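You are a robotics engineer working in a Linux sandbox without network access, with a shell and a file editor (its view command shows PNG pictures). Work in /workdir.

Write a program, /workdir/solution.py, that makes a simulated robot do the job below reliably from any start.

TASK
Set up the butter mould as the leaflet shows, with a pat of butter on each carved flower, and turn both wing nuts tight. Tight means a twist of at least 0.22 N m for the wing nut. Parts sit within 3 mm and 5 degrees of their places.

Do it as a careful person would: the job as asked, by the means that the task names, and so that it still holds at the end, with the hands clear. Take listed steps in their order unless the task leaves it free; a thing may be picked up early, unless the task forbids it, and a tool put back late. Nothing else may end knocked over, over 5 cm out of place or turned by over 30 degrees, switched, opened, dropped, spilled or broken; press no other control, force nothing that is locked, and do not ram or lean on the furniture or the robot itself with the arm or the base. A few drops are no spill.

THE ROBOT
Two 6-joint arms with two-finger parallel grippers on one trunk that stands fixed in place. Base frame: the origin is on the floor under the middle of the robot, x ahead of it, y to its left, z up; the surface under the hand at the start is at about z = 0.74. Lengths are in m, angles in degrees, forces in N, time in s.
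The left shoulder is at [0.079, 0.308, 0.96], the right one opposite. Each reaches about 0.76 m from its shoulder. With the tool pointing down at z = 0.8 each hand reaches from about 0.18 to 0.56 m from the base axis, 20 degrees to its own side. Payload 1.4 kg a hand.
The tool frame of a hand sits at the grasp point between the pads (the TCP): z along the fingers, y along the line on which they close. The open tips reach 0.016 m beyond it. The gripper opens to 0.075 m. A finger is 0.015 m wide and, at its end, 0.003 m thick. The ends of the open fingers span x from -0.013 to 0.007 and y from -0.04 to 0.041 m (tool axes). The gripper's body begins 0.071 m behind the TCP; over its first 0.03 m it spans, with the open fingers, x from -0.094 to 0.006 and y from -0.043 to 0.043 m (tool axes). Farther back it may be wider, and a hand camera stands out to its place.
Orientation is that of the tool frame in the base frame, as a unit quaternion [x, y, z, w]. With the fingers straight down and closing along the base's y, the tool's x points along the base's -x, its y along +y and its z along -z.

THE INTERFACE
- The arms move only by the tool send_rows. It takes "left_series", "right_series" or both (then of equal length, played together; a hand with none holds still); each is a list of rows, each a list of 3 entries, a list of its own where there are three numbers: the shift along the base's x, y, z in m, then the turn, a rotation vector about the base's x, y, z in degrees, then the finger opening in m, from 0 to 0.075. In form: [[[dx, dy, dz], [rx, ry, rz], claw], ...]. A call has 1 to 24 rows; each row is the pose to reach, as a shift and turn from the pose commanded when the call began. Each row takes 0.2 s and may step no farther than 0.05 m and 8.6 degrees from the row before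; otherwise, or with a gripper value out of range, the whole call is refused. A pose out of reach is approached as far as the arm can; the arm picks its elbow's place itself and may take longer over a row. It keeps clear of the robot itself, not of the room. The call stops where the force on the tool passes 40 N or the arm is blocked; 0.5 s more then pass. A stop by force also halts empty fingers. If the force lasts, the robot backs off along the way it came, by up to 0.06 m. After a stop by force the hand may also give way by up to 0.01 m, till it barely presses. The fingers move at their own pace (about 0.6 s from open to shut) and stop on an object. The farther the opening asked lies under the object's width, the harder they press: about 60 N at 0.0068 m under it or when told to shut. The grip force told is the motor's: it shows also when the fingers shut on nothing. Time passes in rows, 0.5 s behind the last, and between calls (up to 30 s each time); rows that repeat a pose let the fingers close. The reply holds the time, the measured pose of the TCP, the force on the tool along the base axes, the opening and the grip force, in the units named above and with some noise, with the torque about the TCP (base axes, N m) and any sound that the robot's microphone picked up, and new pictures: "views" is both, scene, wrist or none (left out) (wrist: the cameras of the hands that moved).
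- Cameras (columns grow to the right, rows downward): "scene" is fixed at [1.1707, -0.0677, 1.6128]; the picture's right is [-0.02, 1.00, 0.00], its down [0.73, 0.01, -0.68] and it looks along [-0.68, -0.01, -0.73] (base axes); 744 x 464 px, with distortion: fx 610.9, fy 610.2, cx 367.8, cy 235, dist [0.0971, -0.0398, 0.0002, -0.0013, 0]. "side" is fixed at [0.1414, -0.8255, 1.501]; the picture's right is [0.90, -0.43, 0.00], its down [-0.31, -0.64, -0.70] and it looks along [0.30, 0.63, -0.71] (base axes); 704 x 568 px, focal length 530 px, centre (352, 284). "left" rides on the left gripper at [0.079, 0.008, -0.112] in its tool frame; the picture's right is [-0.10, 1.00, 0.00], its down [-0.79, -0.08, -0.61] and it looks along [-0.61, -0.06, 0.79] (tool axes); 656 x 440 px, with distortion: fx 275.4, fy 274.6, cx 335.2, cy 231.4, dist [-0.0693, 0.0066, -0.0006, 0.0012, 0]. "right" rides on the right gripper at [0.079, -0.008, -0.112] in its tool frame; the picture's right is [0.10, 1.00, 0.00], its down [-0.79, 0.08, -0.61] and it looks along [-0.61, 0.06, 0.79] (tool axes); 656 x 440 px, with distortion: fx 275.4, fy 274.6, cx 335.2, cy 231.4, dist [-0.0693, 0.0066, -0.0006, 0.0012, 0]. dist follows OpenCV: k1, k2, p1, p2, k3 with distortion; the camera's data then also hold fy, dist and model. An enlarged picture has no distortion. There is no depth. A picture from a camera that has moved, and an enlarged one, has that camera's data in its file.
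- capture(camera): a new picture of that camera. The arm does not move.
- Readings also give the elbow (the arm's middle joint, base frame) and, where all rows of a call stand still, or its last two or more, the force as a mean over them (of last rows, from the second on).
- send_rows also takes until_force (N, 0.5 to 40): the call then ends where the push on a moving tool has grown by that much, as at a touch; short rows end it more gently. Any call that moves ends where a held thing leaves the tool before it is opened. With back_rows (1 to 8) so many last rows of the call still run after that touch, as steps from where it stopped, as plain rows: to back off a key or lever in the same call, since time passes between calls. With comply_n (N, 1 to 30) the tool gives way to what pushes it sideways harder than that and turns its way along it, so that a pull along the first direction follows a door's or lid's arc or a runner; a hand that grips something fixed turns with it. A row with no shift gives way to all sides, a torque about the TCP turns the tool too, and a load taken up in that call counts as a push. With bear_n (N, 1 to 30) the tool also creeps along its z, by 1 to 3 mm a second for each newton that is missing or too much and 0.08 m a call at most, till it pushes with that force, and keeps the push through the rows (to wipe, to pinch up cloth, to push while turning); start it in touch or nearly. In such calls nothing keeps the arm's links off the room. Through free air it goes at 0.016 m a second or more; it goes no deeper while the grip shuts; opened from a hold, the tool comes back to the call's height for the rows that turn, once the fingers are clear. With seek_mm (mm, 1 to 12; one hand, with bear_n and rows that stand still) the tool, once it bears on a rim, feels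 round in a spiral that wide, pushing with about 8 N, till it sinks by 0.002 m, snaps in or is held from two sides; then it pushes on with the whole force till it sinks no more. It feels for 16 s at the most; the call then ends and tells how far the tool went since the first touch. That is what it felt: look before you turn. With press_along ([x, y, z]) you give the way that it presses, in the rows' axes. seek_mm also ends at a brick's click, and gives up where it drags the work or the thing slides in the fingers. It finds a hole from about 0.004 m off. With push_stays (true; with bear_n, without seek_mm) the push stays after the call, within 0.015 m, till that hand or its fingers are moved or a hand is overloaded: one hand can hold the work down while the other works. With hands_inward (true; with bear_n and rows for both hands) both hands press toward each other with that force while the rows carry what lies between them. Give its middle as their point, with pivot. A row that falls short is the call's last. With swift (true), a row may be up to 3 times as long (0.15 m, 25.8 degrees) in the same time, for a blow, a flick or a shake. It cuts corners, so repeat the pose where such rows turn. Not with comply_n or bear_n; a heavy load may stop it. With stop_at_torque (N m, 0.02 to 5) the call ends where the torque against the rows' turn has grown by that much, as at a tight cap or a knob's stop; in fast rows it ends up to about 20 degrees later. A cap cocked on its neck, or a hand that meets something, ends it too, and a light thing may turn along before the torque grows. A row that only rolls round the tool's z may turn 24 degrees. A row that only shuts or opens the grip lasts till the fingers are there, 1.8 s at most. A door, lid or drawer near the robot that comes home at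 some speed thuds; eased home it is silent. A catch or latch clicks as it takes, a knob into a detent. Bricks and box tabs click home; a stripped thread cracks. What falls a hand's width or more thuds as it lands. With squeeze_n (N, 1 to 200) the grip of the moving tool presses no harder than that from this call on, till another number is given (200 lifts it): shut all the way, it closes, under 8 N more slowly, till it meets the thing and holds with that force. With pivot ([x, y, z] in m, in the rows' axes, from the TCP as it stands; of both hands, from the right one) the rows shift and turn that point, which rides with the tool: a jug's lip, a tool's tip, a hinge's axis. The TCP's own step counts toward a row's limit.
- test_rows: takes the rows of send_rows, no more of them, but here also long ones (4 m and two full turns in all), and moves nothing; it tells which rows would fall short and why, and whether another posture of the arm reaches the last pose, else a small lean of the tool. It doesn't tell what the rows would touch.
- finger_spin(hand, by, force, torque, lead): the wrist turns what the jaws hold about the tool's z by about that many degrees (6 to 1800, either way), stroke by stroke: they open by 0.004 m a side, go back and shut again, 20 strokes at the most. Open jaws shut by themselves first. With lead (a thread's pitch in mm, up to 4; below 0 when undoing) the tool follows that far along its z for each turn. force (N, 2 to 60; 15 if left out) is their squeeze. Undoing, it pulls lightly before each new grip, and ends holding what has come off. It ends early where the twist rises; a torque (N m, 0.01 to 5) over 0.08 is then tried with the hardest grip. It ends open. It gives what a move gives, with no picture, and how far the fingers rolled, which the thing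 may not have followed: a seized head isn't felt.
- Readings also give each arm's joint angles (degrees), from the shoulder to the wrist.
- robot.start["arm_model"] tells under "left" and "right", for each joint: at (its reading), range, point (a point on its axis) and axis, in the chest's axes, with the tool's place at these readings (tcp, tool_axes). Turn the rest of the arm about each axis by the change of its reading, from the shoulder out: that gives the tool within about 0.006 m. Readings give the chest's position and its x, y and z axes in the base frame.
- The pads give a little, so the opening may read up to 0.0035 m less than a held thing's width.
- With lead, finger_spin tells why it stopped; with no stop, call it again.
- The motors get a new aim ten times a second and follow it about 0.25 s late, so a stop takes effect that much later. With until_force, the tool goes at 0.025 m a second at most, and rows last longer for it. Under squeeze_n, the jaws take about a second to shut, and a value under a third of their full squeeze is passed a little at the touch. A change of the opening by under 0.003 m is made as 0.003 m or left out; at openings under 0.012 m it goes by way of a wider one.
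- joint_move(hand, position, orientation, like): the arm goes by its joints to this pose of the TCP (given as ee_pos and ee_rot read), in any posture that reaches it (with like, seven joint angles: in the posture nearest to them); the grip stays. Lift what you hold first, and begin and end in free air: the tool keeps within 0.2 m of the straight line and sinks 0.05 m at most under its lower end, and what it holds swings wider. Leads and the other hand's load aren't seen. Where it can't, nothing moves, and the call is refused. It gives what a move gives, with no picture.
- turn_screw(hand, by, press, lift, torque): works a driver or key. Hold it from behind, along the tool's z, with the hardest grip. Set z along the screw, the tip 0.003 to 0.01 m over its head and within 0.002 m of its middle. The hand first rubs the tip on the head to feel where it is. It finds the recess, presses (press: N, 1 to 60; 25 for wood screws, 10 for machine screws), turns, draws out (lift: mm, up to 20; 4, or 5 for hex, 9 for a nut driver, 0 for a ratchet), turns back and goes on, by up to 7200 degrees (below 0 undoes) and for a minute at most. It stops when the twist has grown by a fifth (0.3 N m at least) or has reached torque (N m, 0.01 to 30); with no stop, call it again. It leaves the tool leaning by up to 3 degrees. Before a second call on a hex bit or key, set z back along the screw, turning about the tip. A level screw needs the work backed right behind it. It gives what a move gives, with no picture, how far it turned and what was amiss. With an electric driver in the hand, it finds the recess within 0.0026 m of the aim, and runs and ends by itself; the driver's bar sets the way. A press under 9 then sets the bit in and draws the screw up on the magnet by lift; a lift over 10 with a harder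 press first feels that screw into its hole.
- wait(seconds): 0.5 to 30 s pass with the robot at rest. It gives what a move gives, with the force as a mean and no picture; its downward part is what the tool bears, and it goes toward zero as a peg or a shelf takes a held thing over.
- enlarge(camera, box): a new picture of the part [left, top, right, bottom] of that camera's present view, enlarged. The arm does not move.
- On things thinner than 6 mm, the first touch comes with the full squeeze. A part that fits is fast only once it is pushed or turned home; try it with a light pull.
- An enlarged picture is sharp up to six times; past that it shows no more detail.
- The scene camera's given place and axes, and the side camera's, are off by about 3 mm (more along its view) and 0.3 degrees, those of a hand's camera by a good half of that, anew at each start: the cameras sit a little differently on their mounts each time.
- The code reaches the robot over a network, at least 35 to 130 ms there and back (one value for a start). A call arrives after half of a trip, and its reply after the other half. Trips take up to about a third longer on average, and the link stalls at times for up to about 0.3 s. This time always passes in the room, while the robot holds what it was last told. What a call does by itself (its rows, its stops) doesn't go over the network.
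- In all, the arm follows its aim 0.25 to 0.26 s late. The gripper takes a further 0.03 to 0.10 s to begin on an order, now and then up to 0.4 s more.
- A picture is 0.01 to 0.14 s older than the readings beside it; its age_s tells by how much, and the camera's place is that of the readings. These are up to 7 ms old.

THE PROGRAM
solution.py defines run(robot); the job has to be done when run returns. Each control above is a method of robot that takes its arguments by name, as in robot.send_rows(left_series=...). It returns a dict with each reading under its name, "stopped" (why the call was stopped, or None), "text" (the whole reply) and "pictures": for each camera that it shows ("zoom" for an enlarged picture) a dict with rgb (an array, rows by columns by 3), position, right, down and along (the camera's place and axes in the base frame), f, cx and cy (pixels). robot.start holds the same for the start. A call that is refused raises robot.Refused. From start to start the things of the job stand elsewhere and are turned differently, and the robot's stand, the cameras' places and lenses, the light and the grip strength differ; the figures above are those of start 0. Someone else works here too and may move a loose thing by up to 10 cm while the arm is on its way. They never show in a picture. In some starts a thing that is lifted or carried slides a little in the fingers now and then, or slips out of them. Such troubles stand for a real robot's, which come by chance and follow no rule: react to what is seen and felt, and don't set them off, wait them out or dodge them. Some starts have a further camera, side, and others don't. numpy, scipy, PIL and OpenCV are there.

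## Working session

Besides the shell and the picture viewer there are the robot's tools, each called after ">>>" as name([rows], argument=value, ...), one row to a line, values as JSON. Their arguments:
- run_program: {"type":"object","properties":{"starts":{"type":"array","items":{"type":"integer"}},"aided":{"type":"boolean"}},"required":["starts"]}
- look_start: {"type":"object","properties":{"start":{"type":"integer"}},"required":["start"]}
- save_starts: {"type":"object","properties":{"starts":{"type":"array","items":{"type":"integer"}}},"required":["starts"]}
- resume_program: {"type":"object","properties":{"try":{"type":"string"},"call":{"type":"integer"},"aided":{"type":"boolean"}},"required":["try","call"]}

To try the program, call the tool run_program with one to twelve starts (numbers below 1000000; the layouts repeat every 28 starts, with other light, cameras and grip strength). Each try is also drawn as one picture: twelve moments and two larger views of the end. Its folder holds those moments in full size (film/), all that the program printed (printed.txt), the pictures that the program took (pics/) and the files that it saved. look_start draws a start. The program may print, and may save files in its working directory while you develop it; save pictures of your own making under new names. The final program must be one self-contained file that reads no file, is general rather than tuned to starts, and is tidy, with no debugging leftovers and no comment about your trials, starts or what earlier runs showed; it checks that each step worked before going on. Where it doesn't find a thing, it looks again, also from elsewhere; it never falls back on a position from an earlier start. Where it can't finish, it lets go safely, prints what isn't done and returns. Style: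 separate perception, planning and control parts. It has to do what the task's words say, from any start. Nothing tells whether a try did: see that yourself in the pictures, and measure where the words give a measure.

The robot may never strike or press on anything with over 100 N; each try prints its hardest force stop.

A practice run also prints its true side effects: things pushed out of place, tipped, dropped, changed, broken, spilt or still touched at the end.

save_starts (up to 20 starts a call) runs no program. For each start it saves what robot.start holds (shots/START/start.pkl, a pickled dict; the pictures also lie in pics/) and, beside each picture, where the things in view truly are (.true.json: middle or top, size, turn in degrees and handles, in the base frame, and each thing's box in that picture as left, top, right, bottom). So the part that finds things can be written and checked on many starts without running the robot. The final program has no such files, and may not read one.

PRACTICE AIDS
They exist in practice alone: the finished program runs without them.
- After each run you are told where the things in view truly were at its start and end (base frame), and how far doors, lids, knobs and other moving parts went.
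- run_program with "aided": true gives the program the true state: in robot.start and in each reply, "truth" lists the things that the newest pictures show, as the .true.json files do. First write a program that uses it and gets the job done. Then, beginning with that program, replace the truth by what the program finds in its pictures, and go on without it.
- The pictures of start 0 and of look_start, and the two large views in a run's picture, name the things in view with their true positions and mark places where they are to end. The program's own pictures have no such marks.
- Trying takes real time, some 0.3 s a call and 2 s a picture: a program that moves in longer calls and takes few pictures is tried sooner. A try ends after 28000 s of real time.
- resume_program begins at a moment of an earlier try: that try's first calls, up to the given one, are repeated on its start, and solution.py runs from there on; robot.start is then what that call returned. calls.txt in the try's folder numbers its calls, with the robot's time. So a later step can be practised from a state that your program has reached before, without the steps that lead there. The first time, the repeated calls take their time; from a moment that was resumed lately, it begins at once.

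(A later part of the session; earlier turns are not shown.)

```bash
cd /workdir; cat src/planning.py
```

```text
from finding import *

# ---------------------------------------------------------------- planning

OPEN, STUD = 0.075, 0.118
WING_TIP = 16.4 * MM
NUT_RESTS = [(LYING, 1.0)] + [(pose(rot_x(a * DEG), UP * 9 * MM * math.sin(a * DEG)), a / 40) for a in (0, 12, 26)]
PAD = np.array([-1, 0, 9]) * MM
TIP = np.array([(6.5, 16.4), (-7.5, 16.4), (-13, 8), (-17, 3)]) * MM


def raised(m, height):
    return moved(m, UP * height)


def between(a, b, part):
    d, turn = pose_gap(a, b)
    return moved(a, d * part, turn * part)


def box_dots(xs, ys, zs, spacing):
    grid = np.stack(np.meshgrid(*(np.linspace(a, b, int((b - a) / spacing) + 2) for a, b in (xs, ys, zs))), -1).reshape(-1, 3)
    return grid[((grid == grid.min(0)) | (grid == grid.max(0))).any(1)]


class HandCloud:
    """Points on the gripper and its camera, in the tool frame."""

    def __init__(self):
        back = np.insert(np.vstack([TIP / MM, FINGER_BACK[5:]]), 1, 0, axis=1)
        thick = np.interp(-back[:, 2], -FINGER_FRONT[:, 2], FINGER_FRONT[:, 1])
        lines = (back, back + np.outer(thick, [0, 1, 0]), FINGER_FRONT, FINGER_FRONT * [1, 0, 1])
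        finger = np.vstack([dots(line, 4)[dots(line, 4)[:, 2] > -4] for line in lines] + [dots(line, 10) for line in lines])
        body = np.vstack([box_dots((-94, 7), (-50, 50), (-105, -58), 15), box_dots((-74, -14), (-30, 30), (-190, -105), 22),
                          box_dots((74, 100), (-22, 22), (-135, -106), 15), dots([(-14, 0, -130), (74, 0, -125)], 12)])
        self.points = np.vstack([finger * [1, -1, 1], finger, body]) * MM
        self.side = np.outer(np.repeat([-0.5, 0.5, 0], [len(finger), len(finger), len(body)]), [0, 1, 0])
        self.tip = self.points[:, 2] > -5 * MM
        self.body = body * MM
        self.hull = self.at(OPEN)[ConvexHull(self.at(OPEN)).vertices]

    def at(self, opening):
        return self.points + self.side * np.asarray(opening)[..., None, None]


CLOUD = HandCloud()


def pinch(x, y, low, heading, lean):
    """The tool pose with the pads over (x, y) and the lowest point of the fingers at the height `low`."""
    rot = tool_rot(heading, lean)
    pad = rot @ PAD
    return pose(rot, (x - pad[0], y - pad[1], low + (TIP @ [math.sin(lean), math.cos(lean)]).max()))


def tips_on(points, rots):
    """Tool poses with these orientations and the lowest corner of the shut fingers on the points."""
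    corners = np.array([(x, y, z) for x, z in TIP for y in (-3 * MM, 3 * MM)]) @ rots.transpose(0, 2, 1)
    lowest = np.exp(-(corners[..., 2:] - corners[..., 2:].min(1, keepdims=True)) / (0.1 * MM))
    tools = np.tile(np.eye(4), (len(rots), 1, 1))
    tools[:, :3, :3], tools[:, :3, 3] = rots, points - (corners * lowest).sum(1) / lowest.sum(1)
    return tools


class Grasps:
    """The ways to hold a kind of part: tool poses in the part's frame, widths and costs."""

    def __init__(self, shape, rows):
        def spares_part(tool):
            body = apply(tool, CLOUD.body) - UP * shape.size[2] / 2
            return (np.abs(body) - shape.size / 2).max(1).min() > 6 * MM

        rows = [row for row in rows if spares_part(row[0])]
        self.tools, self.widths, self.costs = (np.array(column) for column in zip(*rows))
        nut = shape.name == "wing nut"
        self.for_lying = nut & (self.widths > 0.03)
        self.seating = np.where(nut & (self.tools[:, 2, 2] > -0.999), np.inf, 0)

    def costs_at(self, places):
        return np.where(self.for_lying == lies(places)[:, None], self.costs, np.inf)


def flat_grasps(low, sides, leans=range(-30, 51, 10)):
    """Grasps on a pair of faces. Each side is a heading (degrees), a width and places along the faces (mm), with costs."""
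    return [(pinch(*rot_z(heading * DEG)[:2, 0] * along * MM, low * MM, heading * DEG, lean * DEG), width * MM,
             cost + ((lean - 8) / 38) ** 2)
            for first, width, places in sides for heading in (first, first + 180)
            for along, cost in places for lean in leans]


def nut_grasps():
    """By the tips of the wings when it lies, and by the boss when it stands."""
    return [(inv(LYING) @ pinch(0, -WING_TIP, 0, heading * DEG, lean * DEG), 46 * MM, 0.4 * (lean == -30))
            for heading in (-90, 90) for lean in (-30, -20, -10, 0, 15, 30, 40, 48)] + [
        (pinch(0, 0, 2.5 * MM, heading * DEG, lean * DEG), 18 * MM, abs(lean) / 60)
        for heading in (0, 180) for lean in (-20, 0, 20, 40)]


def lies(place):
    return np.abs(place[..., 2, 2]) < 0.7


def at_rest(place):
    """The pose in which a part that is let go about there rests on the table; a lying nut is taken as level."""
    if not lies(place):
        return pose(rot_z(yaw_of(place)), (*place[:2, 3], TABLE))
    return pose(rot_z(math.atan2(place[0, 2], -place[1, 2])), (*place[:2, 3], TABLE)) @ LYING


def stance(thing):
    """The pose of a part that its grasps refer to."""
    return at_rest(thing.pose) if thing.kind == "wing nut" else thing.pose


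GRASPS = {kind: Grasps(SHAPES[kind], rows) for kind, rows in {
    "carved plate": flat_grasps(1.5, [(0, 46, [(0, 0), (-12, 0.3), (-20, 1.2)]), (90, 66, [(0, 0.8), (-11, 1.4)])],
                                (*range(-30, 41, 10), 47)),
    "butter pat": flat_grasps(17, [(0, 44, [(0, 0)]), (90, 64, [(0, 1.2)])]),
    "pressing block": flat_grasps(13, [(heading, 20.4, [(0, 0.2 * (heading % 90 > 0))]) for heading in range(0, 180, 15)]),
    "long side": flat_grasps(35, [(0, 10, [(-19, 0.1), (21, 0), (-36, 0.6), (38, 0.4)])]),
    "cross board": flat_grasps(33, [(0, 10, [(-2, 0), (-7, 0.3)])]),
    "press bar": flat_grasps(2, [(0, 28, [(0, 0), (25, 0.3), (-25, 0.5)])]),
    "wing nut": nut_grasps()}.items()}
DRAG_POINTS = {kind: np.array(points) * MM for kind, points in {
    "carved plate": [(x, y, 12) for x in (-20, 0, 20) for y in (-11, 0, 11)],
    "pressing block": [(0, 0, 32)] + [(x, y, 10.5) for x in (-22, 22) for y in (-12, 0, 12)],
    "press bar": [(x, 0, 14) for x in range(-90, 91, 30)],
    "wing nut": [(0, 9, 6)]}.items()}


class Relief:
    """How high everything stands on each cell, grown sideways by 2, 6 and 16 mm."""

    def __init__(self, floor, bodies):
        layer = np.zeros(Floor.SIZE, np.float32)
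        for pts in sorted((apply(b.pose, c) for b in bodies for _, c in b.shape.solids), key=lambda c: c[:, 2].max()):
            Floor.paint(layer, pts, pts[:, 2].max())
        self.floor, self.heights = floor, np.maximum(layer, floor.heights)
        self.grown = np.stack([cv2.dilate(self.heights, cv2.getStructuringElement(cv2.MORPH_ELLIPSE, (k, k)))
                               for k in (3, 7, 17)])

    def above(self, pts, level):
        return pts[..., 2] - self.grown[(level, *Floor.cells(pts))]

    def crowding(self, tools, openings):
        """Cost of having the hand at these poses: infinite where it would touch, raised where it comes close."""
        pts = CLOUD.at(openings) @ tools[:, :3, :3].transpose(0, 2, 1) + tools[:, None, :3, 3]
        level, margin = np.where(CLOUD.tip, 0, 1), np.where(CLOUD.tip, -0.5 * MM, 3 * MM)
        touches = (self.above(pts, level) < margin).any(1)
        return np.where(touches, np.inf, 0.6 * (self.above(pts, level + 1) < margin).any(1))

    def room(self, reserved=()):
        """Each cell's distance from the nearest one on which nothing may be put."""
        free = (self.floor.usable & (self.heights < TABLE + 3 * MM)).astype(np.uint8)
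        for pts in reserved:
            Floor.paint(free, pts, 0)
        return cv2.distanceTransform(free, cv2.DIST_L2, 5) * Floor.CELL


def squeeze_cost(value, least, easy):
    return np.where(value < least, np.inf, 2 * np.clip((easy - value) / (easy - least), 0, None) ** 2)


def reach_cost(hand, tools):
    """How hard these tool poses are for the arm: infinite out of reach or with the hand in the table."""
    q, spare = hand.kin.solve(tools)
    q = q - hand.error[Hand.OFFSET]
    room = np.minimum(q - hand.kin.low, hand.kin.high - q)[..., [0, 1, 3, 4, 5]].min(-1)
    room = np.minimum(room, hand.kin.high[2] - q[..., 2] - 15 * DEG)
    lowest = (tools[..., 2, :3] @ CLOUD.hull.T).min(-1) + tools[..., 2, 3]
    cost = squeeze_cost(spare, 2 * MM, 45 * MM) + squeeze_cost(room, 4 * DEG, 22 * DEG)
    return np.where(lowest > TABLE - 1 * MM, cost, np.inf)


def footprint(shape, where, margin=0.0):
    half = shape.size[:2] / 2 + margin
    return apply(where, box_dots((-half[0], half[0]), (-half[1], half[1]), (0, 0), 0.012))


class Move:
    """One pick and place. `tool` is the grasp in the part's frame; `goal` is None for a place on the table."""

    def __init__(self, cost, pick_cost, thing, hand, tool, width, place, goal):
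        self.cost, self.pick_cost, self.thing, self.hand, self.tool = cost, pick_cost, thing, hand, tool
        self.width, self.place, self.goal = width, place, goal


class Planner:
    REGRASP = 2.5

    def __init__(self, world, floor):
        self.world, self.floor = world, floor
        self.hands = list(world.hands.values())
        self.reserved = []

    def relief(self, *without):
        return Relief(self.floor, [t for t in self.world.things if t not in without and not t.holder])

    def spots(self, thing, relief):
        """Resting poses on free table, and their costs."""
        room = relief.room(self.reserved)
        grid = np.mgrid[0.2:0.6:0.02, -0.6:0.6:0.02].reshape(2, -1).T
        space = room[Floor.cells(grid)] - min(norm(thing.shape.size[:2]) / 2, 0.045)
        chosen = []
        for hand in self.hands:
            cost = squeeze_cost(space, 0.012, 0.06) + ((np.linalg.norm(grid - hand.kin.foot[:2], axis=1) - 0.33) / 0.2) ** 2
            for _ in range(14):
                best = np.argmin(cost)
                if cost[best] < np.inf:
                    chosen.append((grid[best], squeeze_cost(space[best], 0.012, 0.06)))
                    cost[np.linalg.norm(grid - grid[best], axis=1) < 0.045] = np.inf
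        nut = thing.kind == "wing nut"
        found = [(pose(rot_z(yaw * DEG), (*at, TABLE)) @ rest, cost + extra + norm(at - thing.pose[:2, 3]))
                 for at, cost in chosen for yaw in range(0, 360 if nut else 180, 20)
                 for rest, extra in (NUT_RESTS if nut else [(np.eye(4), 0)])]
        found = [row for row in found if nut or room[Floor.cells(footprint(thing.shape, row[0]))].min() > 0.015]
        return np.array([p for p, _ in found]).reshape(-1, 4, 4), np.array([c for _, c in found])

    def route(self, thing, goals, hands, aside=False, later=None):
        """The first move of the cheapest way to a goal in one of these hands, by way of the table if need be or if
        `aside`. `later` is the relief from which the part would be fetched if it is not to be built in yet."""
        grasps, relief = GRASPS[thing.kind], self.relief(thing)
        stopover = self.REGRASP * (3 if thing.kind in ("long side", "cross board", "butter pat") else 1)

        def reach(places, lift):
            tools = places[:, None] @ grasps.tools
            return np.array([np.maximum(reach_cost(hand, tools), reach_cost(hand, tools + shift(0, 0, lift) - np.eye(4)))
                             for hand in self.hands])

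        def crowding(among, place, slack):
            return among.crowding(place @ grasps.tools, np.minimum(grasps.widths + slack, OPEN))

        start, places, count = stance(thing), np.array(goals), len(goals)
        here = reach(start[None], 0.03) + grasps.costs_at(start[None])
        for hand, tool in thing.failed_grasps:
            here[self.hands.index(hand), 0, np.abs(grasps.tools - tool).max((1, 2)) < 1e-6] += 1.5
        now, then = (here + crowding(among, start, 16 * MM) for among in (relief, later or relief))
        putting = reach(places, 0.04) + grasps.seating + (0 if later else [crowding(relief, p, 6 * MM) for p in places])
        putting[[hand not in hands for hand in self.hands]] = np.inf
        picking, rests = np.full_like(putting, np.inf), places
        if aside or (then + putting).min() > stopover:
            spots, spot_costs = self.spots(thing, relief)
            places, rests = np.vstack([places, spots]), np.array([*places, *map(at_rest, spots)])
            putting = np.hstack([putting, reach(spots, 0.03)])
            picking = np.hstack([picking, reach(rests[count:], 0.03) + grasps.costs_at(rests[count:])
                                 + spot_costs[:, None] + stopover])
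        checked, final = set(range(count)), np.arange(len(places)) < count
        here = np.where(final[:, None], np.inf if aside else then, now)
        while True:
            onward = [np.where(final, 0.0, np.inf)]
            for _ in range(2):
                held = (putting + onward[-1][:, None]).min(1, keepdims=True)
                onward.append(np.where(final, 0.0, (picking + held).min((0, 2))))
            total = here + putting + onward[2][:, None]
            if total.min() == np.inf:
                return None
            h, p, g = np.unravel_index(np.argmin(total), total.shape)
            second = np.argmin((picking[:, p:p + 1] + putting).min((0, 2)) + onward[1])
            if p < count or {p, second} <= checked:
                return Move(total.min(), here[h, p, g], thing, self.hands[h], grasps.tools[g], grasps.widths[g], places[p],
                            p if p < count else None)
            for spot in {p, second} - checked:
                putting[:, spot] += crowding(relief, places[spot], 16 * MM)
                picking[:, spot] += np.maximum(*(crowding(among, rests[spot], 16 * MM) for among in (relief, later or relief)))
                checked.add(spot)

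    def aside(self, hand):
        """The move that puts what the hand holds on the table, as it is held."""
        thing, relief = hand.load, self.relief()
        spots, costs = self.spots(thing, relief)
        tools = spots @ inv(thing.grip)
        costs = costs + np.minimum(reach_cost(hand, tools), 50)
        few = np.argsort(costs)[:60]
        best = few[np.argmin(costs[few] + np.minimum(relief.crowding(tools[few], np.full(len(few), OPEN)), 20))]
        return Move(costs[best], 0.0, thing, hand, inv(thing.grip), hand.width + 2 * MM, spots[best], None)

    def drag(self, thing):
        """A way to draw a far part nearer with the fingertips on its top: hand, tool poses and shift; or None."""
        start, relief, whole = stance(thing), self.relief(thing), self.relief()
        room, outline = relief.room(self.reserved), apply(start, thing.shape.rim)
        lengths, best = np.arange(0, 0.155, 0.01), (np.inf, None)
        for hand in self.hands:
            radial = math.atan2(*(thing.centre - hand.kin.foot)[1::-1])
            turns = np.array([(a, lean, roll) for a in range(-30, 31, 15) for lean in (15, 25, 35, 42, 48, 54)
                              for roll in (-80, -45, 0, 45, 80)]) * DEG
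            rots = np.array([[tool_rot(radial + a, lean - less * DEG) @ rot_z(roll) for less in (0, 5, 10, 20)]
                             for a, lean, roll in turns])
            points = np.repeat(apply(start, DRAG_POINTS[thing.kind]), len(turns), 0)
            rots, turns = (np.concatenate([v] * len(DRAG_POINTS[thing.kind])) for v in (rots, turns))

            def cost_at(among, pts, at):
                tools = tips_on(pts, at)
                return reach_cost(hand, tools) + among.crowding(tools + shift(0, 0, 2 * MM) - np.eye(4), np.zeros(len(at)))

            first = cost_at(whole, points, rots[:, 0]) + 0.4 * np.abs(turns[:, 2])
            first += np.linalg.norm((points - thing.centre)[:, :2], axis=1) * (8 if thing.kind == "press bar" else 20)
            keep = np.argsort(first)[:40]
            first, points, rots = first[keep], points[keep], rots[keep]
            for swerve in np.arange(-75, 76, 15) * DEG:
                ways = -np.outer(lengths, rot_z(radial + swerve)[:, 0])
                clear = room[Floor.cells(outline + ways[:, None])].min(1)
                left = np.linalg.norm((thing.centre + ways - hand.kin.foot)[:, :2], axis=1)
                cost = np.clip(left - 0.47, 0, None) * 20 + squeeze_cost(clear, 0.01, 0.06) + lengths * 2
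                cost[(np.minimum.accumulate(clear) < min(clear[0], 0.008)) | (left > left[0] - 0.025)] = np.inf
                for way, way_cost in zip(ways, cost):
                    for middle, end in ((0, 0), (1, 2), (2, 3)) * int(way_cost + first[0] < best[0]):
                        total = first + way_cost + 0.1 * middle + (cost_at(relief, points + way / 2, rots[:, middle])
                                                                   + cost_at(relief, points + way, rots[:, end])) / 2
                        i = np.argmin(total)
                        tools = tips_on(points[i] + np.outer([0, 0.5, 1], way), rots[i, [0, middle, end]])
                        best = min(best, (total[i], (hand, tools, way)), key=lambda row: row[0])
        return best[1]

    def path(self, hand, goal, opening):
        """Tool poses that lead to the goal: up, over what is in the way, and down."""
        relief, start = self.relief(), hand.tool
        cloud = np.vstack([CLOUD.at(max(opening, hand.width))[::2]]
                          + [apply(t.grip, t.shape.rim) for t in self.world.things if t.holder is hand])
        best = (-np.inf, None)
        for tuck in (0.0, 0.12):
            for level in TABLE + np.array([0.025, 0.05, 0.08, 0.11, 0.14, 0.18]):
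                ends = [raised(m, max(0.0, level - apply(m, cloud)[:, 2].min())) for m in (start, goal)]
                a, b = (hand.joints_for(m) for m in ends)
                middle = hand.true_tool((a + b) / 2)
                inward = unit((hand.kin.foot - middle[:3, 3]) * [1, 1, 0]) * tuck
                middle = moved(middle, inward + UP * max(0.0, level - apply(middle, cloud)[:, 2].min()))
                c = hand.joints_for(middle)
                steps = [np.linspace(p, q, int(np.abs(q - p).max() / (3 * DEG)) + 2) for p, q in ((a, c), (c, b))]
                gap = min(relief.above(apply(hand.true_tool(q), cloud), 2).min() for q in np.vstack(steps))
                if gap > best[0] + 2 * MM:
                    best = (gap, [ends[0], middle, ends[1]])
                if gap > 0.018:
                    return best[1]
        return best[1]

    def loose(self):
        return [t for t in self.world.things if t.kind in ("carved plate", "pressing block", "press bar", "wing nut")]

    def lying_on(self, base, where):
        """The loose parts that would be in the way of the base at this pose."""
        def gap(thing):
            pts = apply(inv(where) @ thing.pose, thing.shape.rim)
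            return (np.abs(pts[:, :2]) - base.shape.size[:2] / 2).max(1).min()

        return [t for t in self.loose() if gap(t) < 0.025]

    def site(self, base):
        """Where the base is best worked on."""
        room = self.relief(base, *self.loose()).room()
        outline = footprint(base.shape, np.eye(4))
        best = (np.inf, base.pose)
        for yaw in np.arange(30, 151, 10) * DEG:
            for x, y in np.mgrid[0.29:0.5:0.015, -0.18:0.21:0.015].reshape(2, -1).T:
                cost = ((x - 0.35) / 0.055) ** 2 + ((y - 0.01) / 0.07) ** 2 + ((yaw - math.pi / 2) / 0.4) ** 2
                if cost < best[0]:
                    where = pose(rot_z(yaw_of(base.pose) + wrap(yaw - yaw_of(base.pose), math.pi)), (x, y, TABLE))
                    cost += squeeze_cost(room[Floor.cells(apply(where, outline))].min(), 0.012, 0.05)
                    cost += sum({"wing nut": 0.1, "press bar": 1.5}.get(t.kind, 0.7) for t in self.lying_on(base, where))
                    best = min(best, (cost, where), key=lambda row: row[0])
        return best[1]

    def carry_base(self, base, site):
        """For each hand its tool poses on a stud at both ends of the base's way, and how high the base must be lifted."""
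        relief = self.relief(base)
        turns = [(heading * DEG, lean * DEG) for lean in range(0, 51, 10) for heading in range(-180, 180, 10)]
        upright = np.array([pinch(0, 0, 0.062, *turn) for turn in turns])
        headings, leans = np.array(turns).T
        best = (np.inf, None)
        for where in (site, site @ pose(rot_z(math.pi))):
            turn = wrap(yaw_of(where) - yaw_of(base.pose))
            twist = wrap(headings - headings[:, None] - turn) ** 2 + np.where(leans == leans[:, None], 0, np.inf)
            for ways in ((-1, 1), (1, -1)):
                total, tools = turn ** 2, {}
                for hand, way in zip(self.hands, ways):
                    ends = [upright + shift(*apply(m, [way * STUD, 0, 0])) - np.eye(4) for m in (base.pose, where)]
                    costs = [reach_cost(hand, e) + relief.crowding(e, np.full(len(e), 0.045))
                             + wrap(headings - math.atan2(*(e[0, :3, 3] - hand.kin.foot)[1::-1])) ** 2 for e in ends]
                    both = costs[0][:, None] + costs[1] + twist + (leans - 0.4) ** 2
                    i, j = np.unravel_index(np.argmin(both), both.shape)
                    total, tools[hand] = total + both[i, j], (ends[0][i], ends[1][j])
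                total += squeeze_cost(min(self.apart({hand: between(*ends, part) for hand, ends in tools.items()})
                                          for part in (0, 0.25, 0.5, 0.75, 1)), 0.02, 0.06)
                best = min(best, (total, tools, where), key=lambda row: row[0])
        if best[1] is None:
            return None
        swept = np.vstack([footprint(base.shape, between(base.pose, best[2], part)) for part in np.linspace(0, 1, 20)])
        highest = relief.grown[(1, *Floor.cells(swept))].max() - TABLE
        return best[1], best[2], highest + 0.015 if highest > 2 * MM else 0.0

    def apart(self, tools):
        """The gap between the two arms with their tools at these poses."""
        clouds = []
        for hand, tool in tools.items():
            joints = hand.kin.frames(hand.joints_for(tool))[0]
            links = dots(joints[2:5], 0.03)
            clouds.append((np.vstack([apply(tool, CLOUD.at(OPEN)[::4]), links]), len(links)))
        (a, a_links), (b, b_links) = clouds
        gaps = np.linalg.norm(a[:, None] - b, axis=2)
        gaps[-a_links:] -= 0.04
        gaps[:, -b_links:] -= 0.04
        return gaps.min()
```

```bash
cd /workdir; cat src/control.py src/job.py src/harness.py
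```

```text
from planning import *

# ---------------------------------------------------------------- control

ROW_SHIFT, ROW_TURN, MAX_ROWS = 0.045, 8.4 * DEG, 24
SWINGS_BELOW = 32 * DEG


class Trouble(Exception):
    """A step did not go as planned; the job makes things safe, looks again and plans anew."""


class Lag:
    """How far each joint comes to rest from its aim: friction against the last motion, and sag. Learnt on the way."""

    def __init__(self):
        self.state = np.column_stack([np.array([0.13, 0.3, 0.25, 0.12, 0.2, 0.15]), np.zeros(6)]) * DEG
        self.cov = np.tile(np.diag([0.12 * DEG, 0.2 * DEG]) ** 2, (6, 1, 1))

    def lead(self, motion):
        return self.state[:, 0] * np.tanh(motion / (0.04 * DEG)) + self.state[:, 1]

    def learn(self, motion, travel, lag):
        self.cov[:, 0, 0] += (0.01 * DEG) ** 2
        self.cov[:, 1, 1] += (0.02 * DEG) ** 2 + (0.004 * travel) ** 2
        for j in np.flatnonzero(np.abs(motion) > 0.08 * DEG):
            row = np.array([np.sign(motion[j]), 1])
            gain = self.cov[j] @ row / (row @ self.cov[j] @ row + (0.06 * DEG) ** 2)
            self.state[j] += gain * np.clip(lag[j] - row @ self.state[j], -0.4 * DEG, 0.4 * DEG)
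            self.cov[j] -= np.outer(gain, row @ self.cov[j])


class Arm:
    """Moves one hand by true poses and looks through its camera."""

    def __init__(self, link, world, name):
        self.link, self.world, self.name = link, world, name
        self.hand = world.hands[name]
        self.kin, self.lag = self.hand.kin, Lag()
        self.aim = self.hand.reading.copy()
        self.opening = min(self.hand.width, OPEN)
        self.picture = self.view = None
        self.adrift = False

    def rows(self, aims):
        return [[d.tolist(), (a / DEG).tolist(), self.opening] for d, a in (pose_gap(self.aim, p) for p in aims)]

    def update(self, reply, aim):
        self.aim = self.hand.reading.copy() if reply["stopped"] else aim
        self.adrift |= bool(reply["stopped"])
        self.picture = reply["pictures"].get(self.name)

    def send(self, aims, opening=None, look=False, **options):
        """Plays these commanded poses. Returns whether the torque that was asked for stopped it."""
        self.opening = self.opening if opening is None else float(np.clip(opening, 0, OPEN))
        for first in range(0, len(aims), MAX_ROWS):
            part = aims[first:first + MAX_ROWS]
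            if look and first + MAX_ROWS >= len(aims):
                options["views"] = "wrist"
            reply = self.link.send_rows(**{self.name + "_series": self.rows(part)}, **options)
            self.world.take_reading(reply)
            self.update(reply, part[-1])
            if "torque grew" in (reply["stopped"] or ""):
                return True
            if reply["stopped"] or self.hand.has_lost_load():
                raise Trouble(reply["stopped"] or "the part has left the fingers")
        return False

    def aims(self, tools, pace=1.0):
        """Commanded poses that take the tool through these true poses, straight in joint space, ahead by the lag."""
        aims, aimed, was = [self.aim], self.kin.solve(self.aim)[0], self.hand.joints_for(self.hand.tool)
        for tool, before in zip(tools, [None, *tools]):
            if tool is before:
                aims.append(aims[-1])
                continue
            q = self.hand.joints_for(tool)
            goal, count = q + self.lag.lead(q - was), 1
            while True:
                leg = [aims[-1]] + [self.kin.frames(aimed + (goal - aimed) * i / count)[2] for i in range(1, count + 1)]
                gaps = [pose_gap(a, b) for a, b in zip(leg, leg[1:])]
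                over = max(max(norm(d) / ROW_SHIFT, norm(a) / ROW_TURN) for d, a in gaps) / pace
                if over <= 1 or count > 200:
                    break
                count = max(count + 1, int(count * over))
            aims, aimed, was = aims + leg[1:], goal, q
        return aims[1:]

    def go(self, tools, opening=None, pace=1.0, free=True, **options):
        """Moves through these true poses; `free` says that nothing is touched on the way."""
        before = self.hand.joints_for(self.hand.tool)
        last = self.hand.joints_for(tools[-2]) if len(tools) > 1 else before
        aims = self.aims(tools, pace)
        settling = 6 if self.kin.solve(aims[-1])[0][2] < SWINGS_BELOW else 1
        stopped = self.send(aims + aims[-1:] * settling, opening, **options)
        if free and not stopped:
            now = self.hand.joints_for(self.hand.tool)
            motion = self.hand.joints_for(tools[-1]) - last if len(tools) > 1 else now - before
            likely = self.kin.frames(now + self.lag.lead(motion))[2]
            if self.adrift or norm(pose_gap(likely, self.aim)[0]) > 0.012:
                self.aim, self.adrift = likely, False
            else:
                self.lag.learn(motion, np.abs(now - before).max(), self.kin.solve(self.aim)[0] - now)
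        return stopped

    def straight(self, tool, step=0.015, start=None):
        """True poses on the straight way to this one, from where the tool is or from `start`."""
        start = self.hand.tool if start is None else start
        d, a = pose_gap(start, tool)
        count = max(1, math.ceil(max(norm(d) / step, norm(a) / (ROW_TURN * 0.9))))
        return [between(start, tool, i / count) for i in range(1, count + 1)]

    def grip(self, opening, rows=1, **options):
        return self.send([self.aim] * rows, opening, **options)

    def rest(self):
        self.send([self.aim] * 2, look=True)

    def look(self):
        """Fits the model to the picture from where the hand now is."""
        self.view = View(self.picture or self.link.capture(camera=self.name)["pictures"][self.name])
        self.picture = None
        self.world.observe(self.view, self.hand)


def go_together(paths, **options):
    """Takes both arms through their true poses, row by row."""
    aims = {arm: arm.aims(tools) for arm, tools in paths.items()}
    count = max(map(len, aims.values()))
    aims = {arm: [rows[len(rows) * i // count] for i in range(count)] + rows[-1:] for arm, rows in aims.items()}
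    for first in range(0, count + 1, MAX_ROWS):
        parts = {arm: rows[first:first + MAX_ROWS] for arm, rows in aims.items()}
        reply = next(iter(aims)).link.send_rows(**{arm.name + "_series": arm.rows(p) for arm, p in parts.items()}, **options)
        next(iter(aims)).world.take_reading(reply)
        for arm, part in parts.items():
            arm.update(reply, part[-1])
        if reply["stopped"]:
            raise Trouble(reply["stopped"])
from skills import *


class Job:
    def __init__(self, worker):
        self.worker, self.world, self.planner = worker, worker.world, worker.planner
        self.base, self.steps = worker.base, leaflet_steps()
        self.site, self.sited, self.prepared = None, False, set()

    def seats_for(self, kind):
        return [seat for step in self.steps for seat in step if seat.kind == kind and not seat.thing]

    def route(self, thing, seats, where, **options):
        """The way of a part to one of these seats, with the base at `where`. A nut goes to the stud on its own side."""
        hands = list(self.world.hands.values())
        if thing.kind == "wing nut":
            seats = sorted(seats, key=lambda seat: (where @ seat.pose)[1, 3])
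            nuts = sorted((t for t in self.world.of_kind("wing nut") if not t.base), key=lambda t: t.pose[1, 3])
            seats = [seats[min(nuts.index(thing), len(seats) - 1)]]
            hands = [self.world.hands["left" if (where @ seats[0].pose)[1, 3] > where[1, 3] else "right"]]
        goals = [(seat, local) for seat in seats for local in seat.poses()]
        move = self.planner.route(thing, [where @ raised(local, seat.drop) for seat, local in goals], hands, **options)
        if move and move.goal is not None:
            move.goal = goals[move.goal]
        return move

    def fetch(self, thing, move):
        """Carries out the move, or draws the part nearer if it is hard to reach. Returns whether it could do either."""
        far = min(norm((thing.centre - hand.kin.foot)[:2]) for hand in self.world.hands.values()) > 0.52
        if far and thing.kind in DRAG_POINTS and (not move or move.pick_cost > 1.6):
            way = self.planner.drag(thing)
            if way:
                self.worker.drag(thing, *way)
                return True
        if move:
            self.worker.carry(move)
        return bool(move)

    def prepare(self):
        """Clears the site, brings the base there, and moves the parts that could not be fetched once the mould stands."""
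        if self.site is None:
            self.site = self.planner.site(self.base)
        self.planner.reserved = [footprint(self.base.shape, self.site, 0.03)]
        order = [step[0].kind for step in self.steps]
        in_way = [] if self.sited else self.planner.lying_on(self.base, self.site)
        for thing in in_way + [t for t in self.planner.loose() if t not in self.prepared and t.kind != "carved plate"]:
            left = [t for t in self.world.things if t is not thing and t is not self.base
                    and (t.kind not in order or order.index(t.kind) >= order.index(thing.kind))]
            later = Relief(self.planner.floor, left + [Body(MOULD, self.site)])
            move = self.route(thing, self.seats_for(thing.kind), self.site, aside=thing in in_way, later=later)
            if move and move.goal:
                self.prepared.add(thing)
            elif self.fetch(thing, move):
                return True
        if self.sited:
            return False
        self.worker.move_base(self.site)
        self.site, self.sited, self.prepared = self.base.pose, True, set()
        return True

    def advance(self):
        """Does the next piece of work. Returns False when there is none left."""
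        step = next((step for step in self.steps if not all(seat.done for seat in step)), None)
        if step is None:
            return False
        if step is self.steps[0] and not any(seat.thing for seat in step) and self.prepare():
            return True
        seat = next(seat for seat in step if not seat.done)
        seats = self.seats_for(seat.kind) if seat.kind == "wing nut" else [seat]
        loose = [s for s in step if s.thing and not s.done]
        if loose:
            self.worker.screw_down(loose[0])
            return True
        self.planner.reserved = [footprint(self.base.shape, self.base.pose, 0.03)]
        moves = [(t, self.route(t, seats, self.base.pose)) for t in self.world.of_kind(seat.kind) if not t.base]
        for thing, move in sorted(moves, key=lambda row: row[1].cost if row[1] else np.inf):
            if self.fetch(thing, move):
                return True
        raise Trouble("no way to fetch a %s" % seat.kind)

    def recover(self, trouble):
        """Gets the hands free and clear, and the model right."""
        lost = [trouble.thing] if isinstance(trouble, Lost) else []
        for hand, arm in self.worker.arms.items():
            if hand.has_lost_load():
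                lost.append(hand.load)
                self.world.put(hand.load, at_rest(hand.load.pose), spread(30, 30))
        for hand, arm in self.worker.arms.items():
            if hand.load:
                self.worker.set_aside(arm)
            else:
                self.worker.withdraw(arm)
        for thing in lost:
            if not thing.holder:
                self.find_again(thing)
import os
os.environ.setdefault("OPENBLAS_NUM_THREADS","1")
import pickle, time, os, json, sys
from job import *
import world as W
np.set_printoptions(precision=1,suppress=True,linewidth=170)
SH={k:SHAPES[f().name] for k,f in MAKE.items()}
def truth_pose(t):
    n=t['name']; c=np.array(t['centre'],float); R=rot_z(t['yaw']*DEG)
    if n=='wing nut' and t['tilt']>45:
        R=R@rot_x(math.pi/2); return pose(R,c-R[:,2]*.0115)
    c[2]=t['foot_top_z'][0]; return pose(R,c)
class Link:
    def __init__(s,robot,n=0): s.robot=robot; s.n=n; s.start=robot.start; s.clock=0; s.Refused=robot.Refused; s.truth={}
    def __getattr__(s,k):
        if k.startswith('__') or k=='robot': raise AttributeError(k)
        f=getattr(s.robot,k)
        def call(**kw):
            s.n+=1; r=f(**kw); s.clock=r.get('clock') or s.clock
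            if r.get('truth'): s.truth=r['truth']
            if REC: os.makedirs('rec',exist_ok=True); pickle.dump((k,kw,r),open('rec/%03d.pkl'%s.n,'wb'))
            if r['stopped']: print('  [%d] STOP'%s.n,r['stopped'])
            for line in r['text'].split('\n'):
                if not line.startswith(('clock','left_','right_','chest','taken','left joints','right joints','truth')) and k!='enlarge': print('  [%d] >'%s.n,line[:300])
            return r
        return call
    def __getstate__(s): return {k:v for k,v in s.__dict__.items() if k not in('robot','Refused','start')}
def draw(view,bodies,hands=(),scale=2,crop=None,scene=None,spacing=3):
    im=cv2.resize(view.rgb,None,fx=scale,fy=scale,interpolation=cv2.INTER_CUBIC)
    for b in bodies:
        e=visible_edges(view,b,scene or bodies,hands,spacing)
        for p,r in zip(e['pixel'],e['rim']):
            cv2.circle(im,tuple(np.round(((p+.5)*scale-.5)*16).astype(int).tolist()),9,(255,0,255) if r else (0,255,0),-1,cv2.LINE_AA,4)
    if crop: im=im[int(crop[1]*scale):int(crop[3]*scale),int(crop[0]*scale):int(crop[2]*scale)]
    return im
def zoom_box(view,pts,pad=8):
    px=view.project(pts)[0]; lo=np.maximum(px.min(0)-pad,0); hi=np.minimum(px.max(0)+pad,[view.width,view.height])
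    return [int(lo[0]),int(lo[1]),int(hi[0]),int(hi[1])] if (hi-lo).min()>8 else None
def add_truth(w,things,cov=spread((1,1,.2),(.2,.2,1))):
    from planning import Floor
    for t in things:
        if t['name'] in SH and t['name']!='leaflet': w.add(Thing(SH[t['name']],truth_pose(t)),cov)
    if not w.of_kind('board stand'):
        c=sorted(w.of_kind('cross board'),key=lambda t:t.pose[1,3])[-1]
        w.add(Thing(SH['board stand'],c.pose@pose(rot_z(-math.pi/2),[0,0,-.008])),cov)
    if not w.of_kind('slate'):
        a,b=w.of_kind('butter pat'); w.add(Thing(SH['butter slate'],pose(a.pose[:3,:3]@rot_z(math.pi/2),(a.pose[:3,3]+b.pose[:3,3])/2-UP*.008)),spread((3,3,.2),(.2,.2,2)))
    fl=Floor(); u=np.zeros(Floor.SIZE,np.uint8)
    lo=min(apply(t.pose,t.shape.corners)[:,0].min() for t in w.things); hi=max(apply(t.pose,t.shape.corners)[:,1].max() for t in w.things)
    Floor.paint(u,[(x,y) for x in(lo-.02,.7) for y in(-.55,hi)],1); fl.usable=u>0
    return fl

def f1(v,k=1): return '['+' '.join('%.1f'%x for x in np.asarray(v)/k)+']'
def lean_of(T): return math.degrees(math.asin(np.clip(-T[2,0],-1,1)))
class DevWorker(Worker):
    def note(s,what,*a):
        n='[%d %.0fs]'%(s.link.n,s.link.clock)
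        if what=='look':
            arm,things=a; bad=[t for t in s.world.things if t.seen[1]>10 and t.seen[0]<.6]
            if bad or VERB or any(t.seen[0]<.8 for t in things): print(n,'look',arm.name[0],' '.join('%s %.2f/%d'%(t.kind[:5],*t.seen) for t in things),'| bad:',[t.kind[:5] for t in s.world.things if t.seen[1]>10 and t.seen[0]<.6])
            im=draw(arm.view,[t for t in s.world.things if t.seen[1]],[b for h in s.world.hands.values() for b in h.bodies()],scene=s.world.things)
            os.makedirs('ov',exist_ok=True); cv2.imwrite('ov/%03d.jpg'%s.link.n,im[...,::-1],[1,85])
        elif what=='glance':
            view,things=a
            if VERB or any(t.seen[0]<.8 for t in things): print(n,'glance',' '.join('%s %.2f/%d'%(t.kind[:5],*t.seen) for t in things),'| bad:',[t.kind[:5] for t in s.world.things if t.seen[1]>10 and t.seen[0]<.6])
            im=draw(view,[t for t in s.world.things if t.seen[1]],[b for h in s.world.hands.values() for b in h.bodies()],scene=s.world.things,spacing=5)
            os.makedirs('ov',exist_ok=True); cv2.imwrite('ov/%03d.jpg'%s.link.n,im[...,::-1],[1,85])
        elif what=='grasp': d,r=pose_gap(a[1],a[0].hand.tool); print(n,'grasp miss',f1(d,MM),f1(r,DEG))
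        elif what in('align','down','placed'):
            m=inv(a[1])@a[0].pose; print(n,what,f1(m[:3,3],MM),f1(log_rot(m[:3,:3]),DEG),*(('entry %.0f cmd %.0f F'%(a[2]/MM,a[3]/MM),f1(a[4]),'off',f1(a[5]/[MM,MM,DEG]),s.brief(a[0])) if what=='down' else ()))
            if what=='placed': s.show_truth(a[0])
        elif what=='move': m=a[0]; print(n,'=== move',m.thing.kind,m.hand.name,'cost %.1f lean %.0f w %.0f'%(m.cost,lean_of(m.place@m.tool),m.width/MM),f1(m.thing.pose[:3,3],MM),'->',f1(m.place[:3,3],MM),bool(m.goal))
        elif what=='stroke':
            t=min((t for t in s.link.truth if t['name']=='wing nut'),key=lambda t:norm(t['centre']-a[0].centre),default=None)
            print(n,'stroke h%.1f w%.1f'%(a[2],a[3]),a[4],a[5],'yaw %.0f %.2f'%(yaw_of(a[0].pose)/DEG,a[0].seen[0]),t and (t['yaw'],round(t['foot_top_z'][0]/MM-740)))
        elif what=='base': print(n,'base',f1(a[0][:3,3],MM),'%.1f'%(yaw_of(a[0])/DEG),'site',f1(a[1][:3,3],MM),'%.1f'%(yaw_of(a[1])/DEG),a[2])
        else: print(n,what,*[round(x,2) if isinstance(x,float) else x for x in a])
    def brief(s,thing):
        tr=[t for t in s.link.truth if t['name'] in SH and SH[t['name']].name==thing.kind]
        if not tr: return ''
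        t=min(tr,key=lambda t:norm(np.array(t['centre'])-thing.centre)); return 'T z%.0f t%s'%(t['foot_top_z'][0]/MM-740,t['tilt'])
    def show_truth(s,thing):
        tr=[t for t in s.link.truth if t['name'] in SH and SH[t['name']].name==thing.kind]
        if tr:
            t=min(tr,key=lambda t:norm(np.array(t['centre'])-thing.centre)); print('    truth',t['centre'],t['yaw'],t['tilt'],t['foot_top_z'],'est',f1(thing.centre,MM),'%.1f'%(yaw_of(thing.pose)/DEG))
def save(job):
    pickle.dump(GOLOG,open('go.pkl','wb')); pickle.dump(LOOKLOG,open('look.pkl','wb'))
    for a in job.worker.arms.values(): a.view=None
    os.makedirs('ck',exist_ok=True); pickle.dump(job,open('ck/%03d.pkl'%job.worker.link.n,'wb')); print('CK',job.worker.link.n,'%.0fs real'%(time.time()-T0))
def load(path,robot):
    job=pickle.load(open(path,'rb')); l=job.worker.link; l.robot=robot; l.start=robot.start; l.Refused=robot.Refused
    for t in job.world.things: t.shape=SHAPES[t.kind]
    for a in job.worker.arms.values(): a.__dict__.setdefault('adrift',False)
    for c in job.world.cameras.values():
        if not hasattr(c,'view'): c.view=View(pickle.load(open(os.path.dirname(path)+'/../../011_start3/start.pkl','rb'))['pictures'][c.name])
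    return job
T0=time.time()
GOLOG=[]; LOOKLOG=[]
_go=Arm.go
def go_logged(s,tools,*a,**k):
    q0=s.hand.joints_for(s.hand.tool); r=_go(s,tools,*a,**k)
    GOLOG.append(dict(n=s.link.n,arm=s.name,q0=q0,qs=[s.hand.joints_for(t) for t in tools],aim=s.kin.solve(s.aim)[0],q=s.hand.joints_for(s.hand.tool),free=k.get('free',True),lag=s.lag.state.copy(),force=s.hand.force))
    if VERB:
        d,t=pose_gap(tools[-1],s.hand.tool); g=GOLOG[-1]
        print('   go miss',f1(d,MM),f1(t,DEG),'dq',np.round((g['q']-g['qs'][-1])/DEG,2).tolist(),'aim-q',np.round((g['aim']-g['q'])/DEG,2).tolist())
    return r
Arm.go=go_logged
_look=Arm.look
def look_logged(s):
    p=s.hand.tool; _look(s); d,t=pose_gap(p,s.hand.tool)
    LOOKLOG.append(dict(n=s.link.n,arm=s.name,q=s.hand.joints.copy(),reading=s.hand.reading.copy(),tool=s.hand.tool,before=p,err=s.hand.error.copy(),cam=s.hand.pose,width=s.hand.width,things=[(t.kind,t.pose.copy(),t.seen,bool(t.holder)) for t in s.world.things],held=[t.kind for t in s.world.things if t.holder is s.hand],pts=sum(t.seen[1] for t in s.world.things if t.seen[0]>.6 and not t.holder)))
    if VERB: print('   look moved tool',f1(d,MM),f1(t,DEG))
Arm.look=look_logged
VERB=False
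CHEAT=True
REC=True

class DevJob(Job):
    def find_again(s,t):
        l=s.worker.link; tr=[]
        for c in ('scene','left','right'):
            l.capture(camera=c); tr+=[x for x in l.truth if x['name'] in SH and SH[x['name']].name==t.kind]
        others=[o for o in s.world.of_kind(t.kind) if o is not t]
        tr=[x for x in tr if all(norm(np.array(x['centre'])-o.centre)>.012 for o in others)]
        x=min(tr,key=lambda x:norm(np.array(x['centre'])-t.centre)); p=truth_pose(x)
        p=min((p@pose(rot_z(a)) for a in ((0,) if t.kind=='wing nut' else (0,math.pi))),key=lambda p:norm(pose_gap(p,t.pose)[1]))
        print('CHEAT refind',t.kind,f1(t.pose[:3,3],MM),'->',f1(p[:3,3],MM),x['yaw'],x['tilt'],x['foot_top_z']); s.world.put(t,p,resting_doubt(t,p,2,4))
        if x['tilt']>20 and t.kind!='wing nut': raise SystemExit('tipped')
def work(job,steps=100):
    troubles=0
    for k in range(steps):
        try:
            if not job.advance(): break
        except Trouble as e:
            print('[%d] TROUBLE'%job.worker.link.n,e); troubles+=1
            if troubles>8: return
            try: job.recover(e)
            except Trouble as e: print('TROUBLE in recovery',e)
        save(job)
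    for arm in job.worker.arms.values(): job.worker.park(arm)
```

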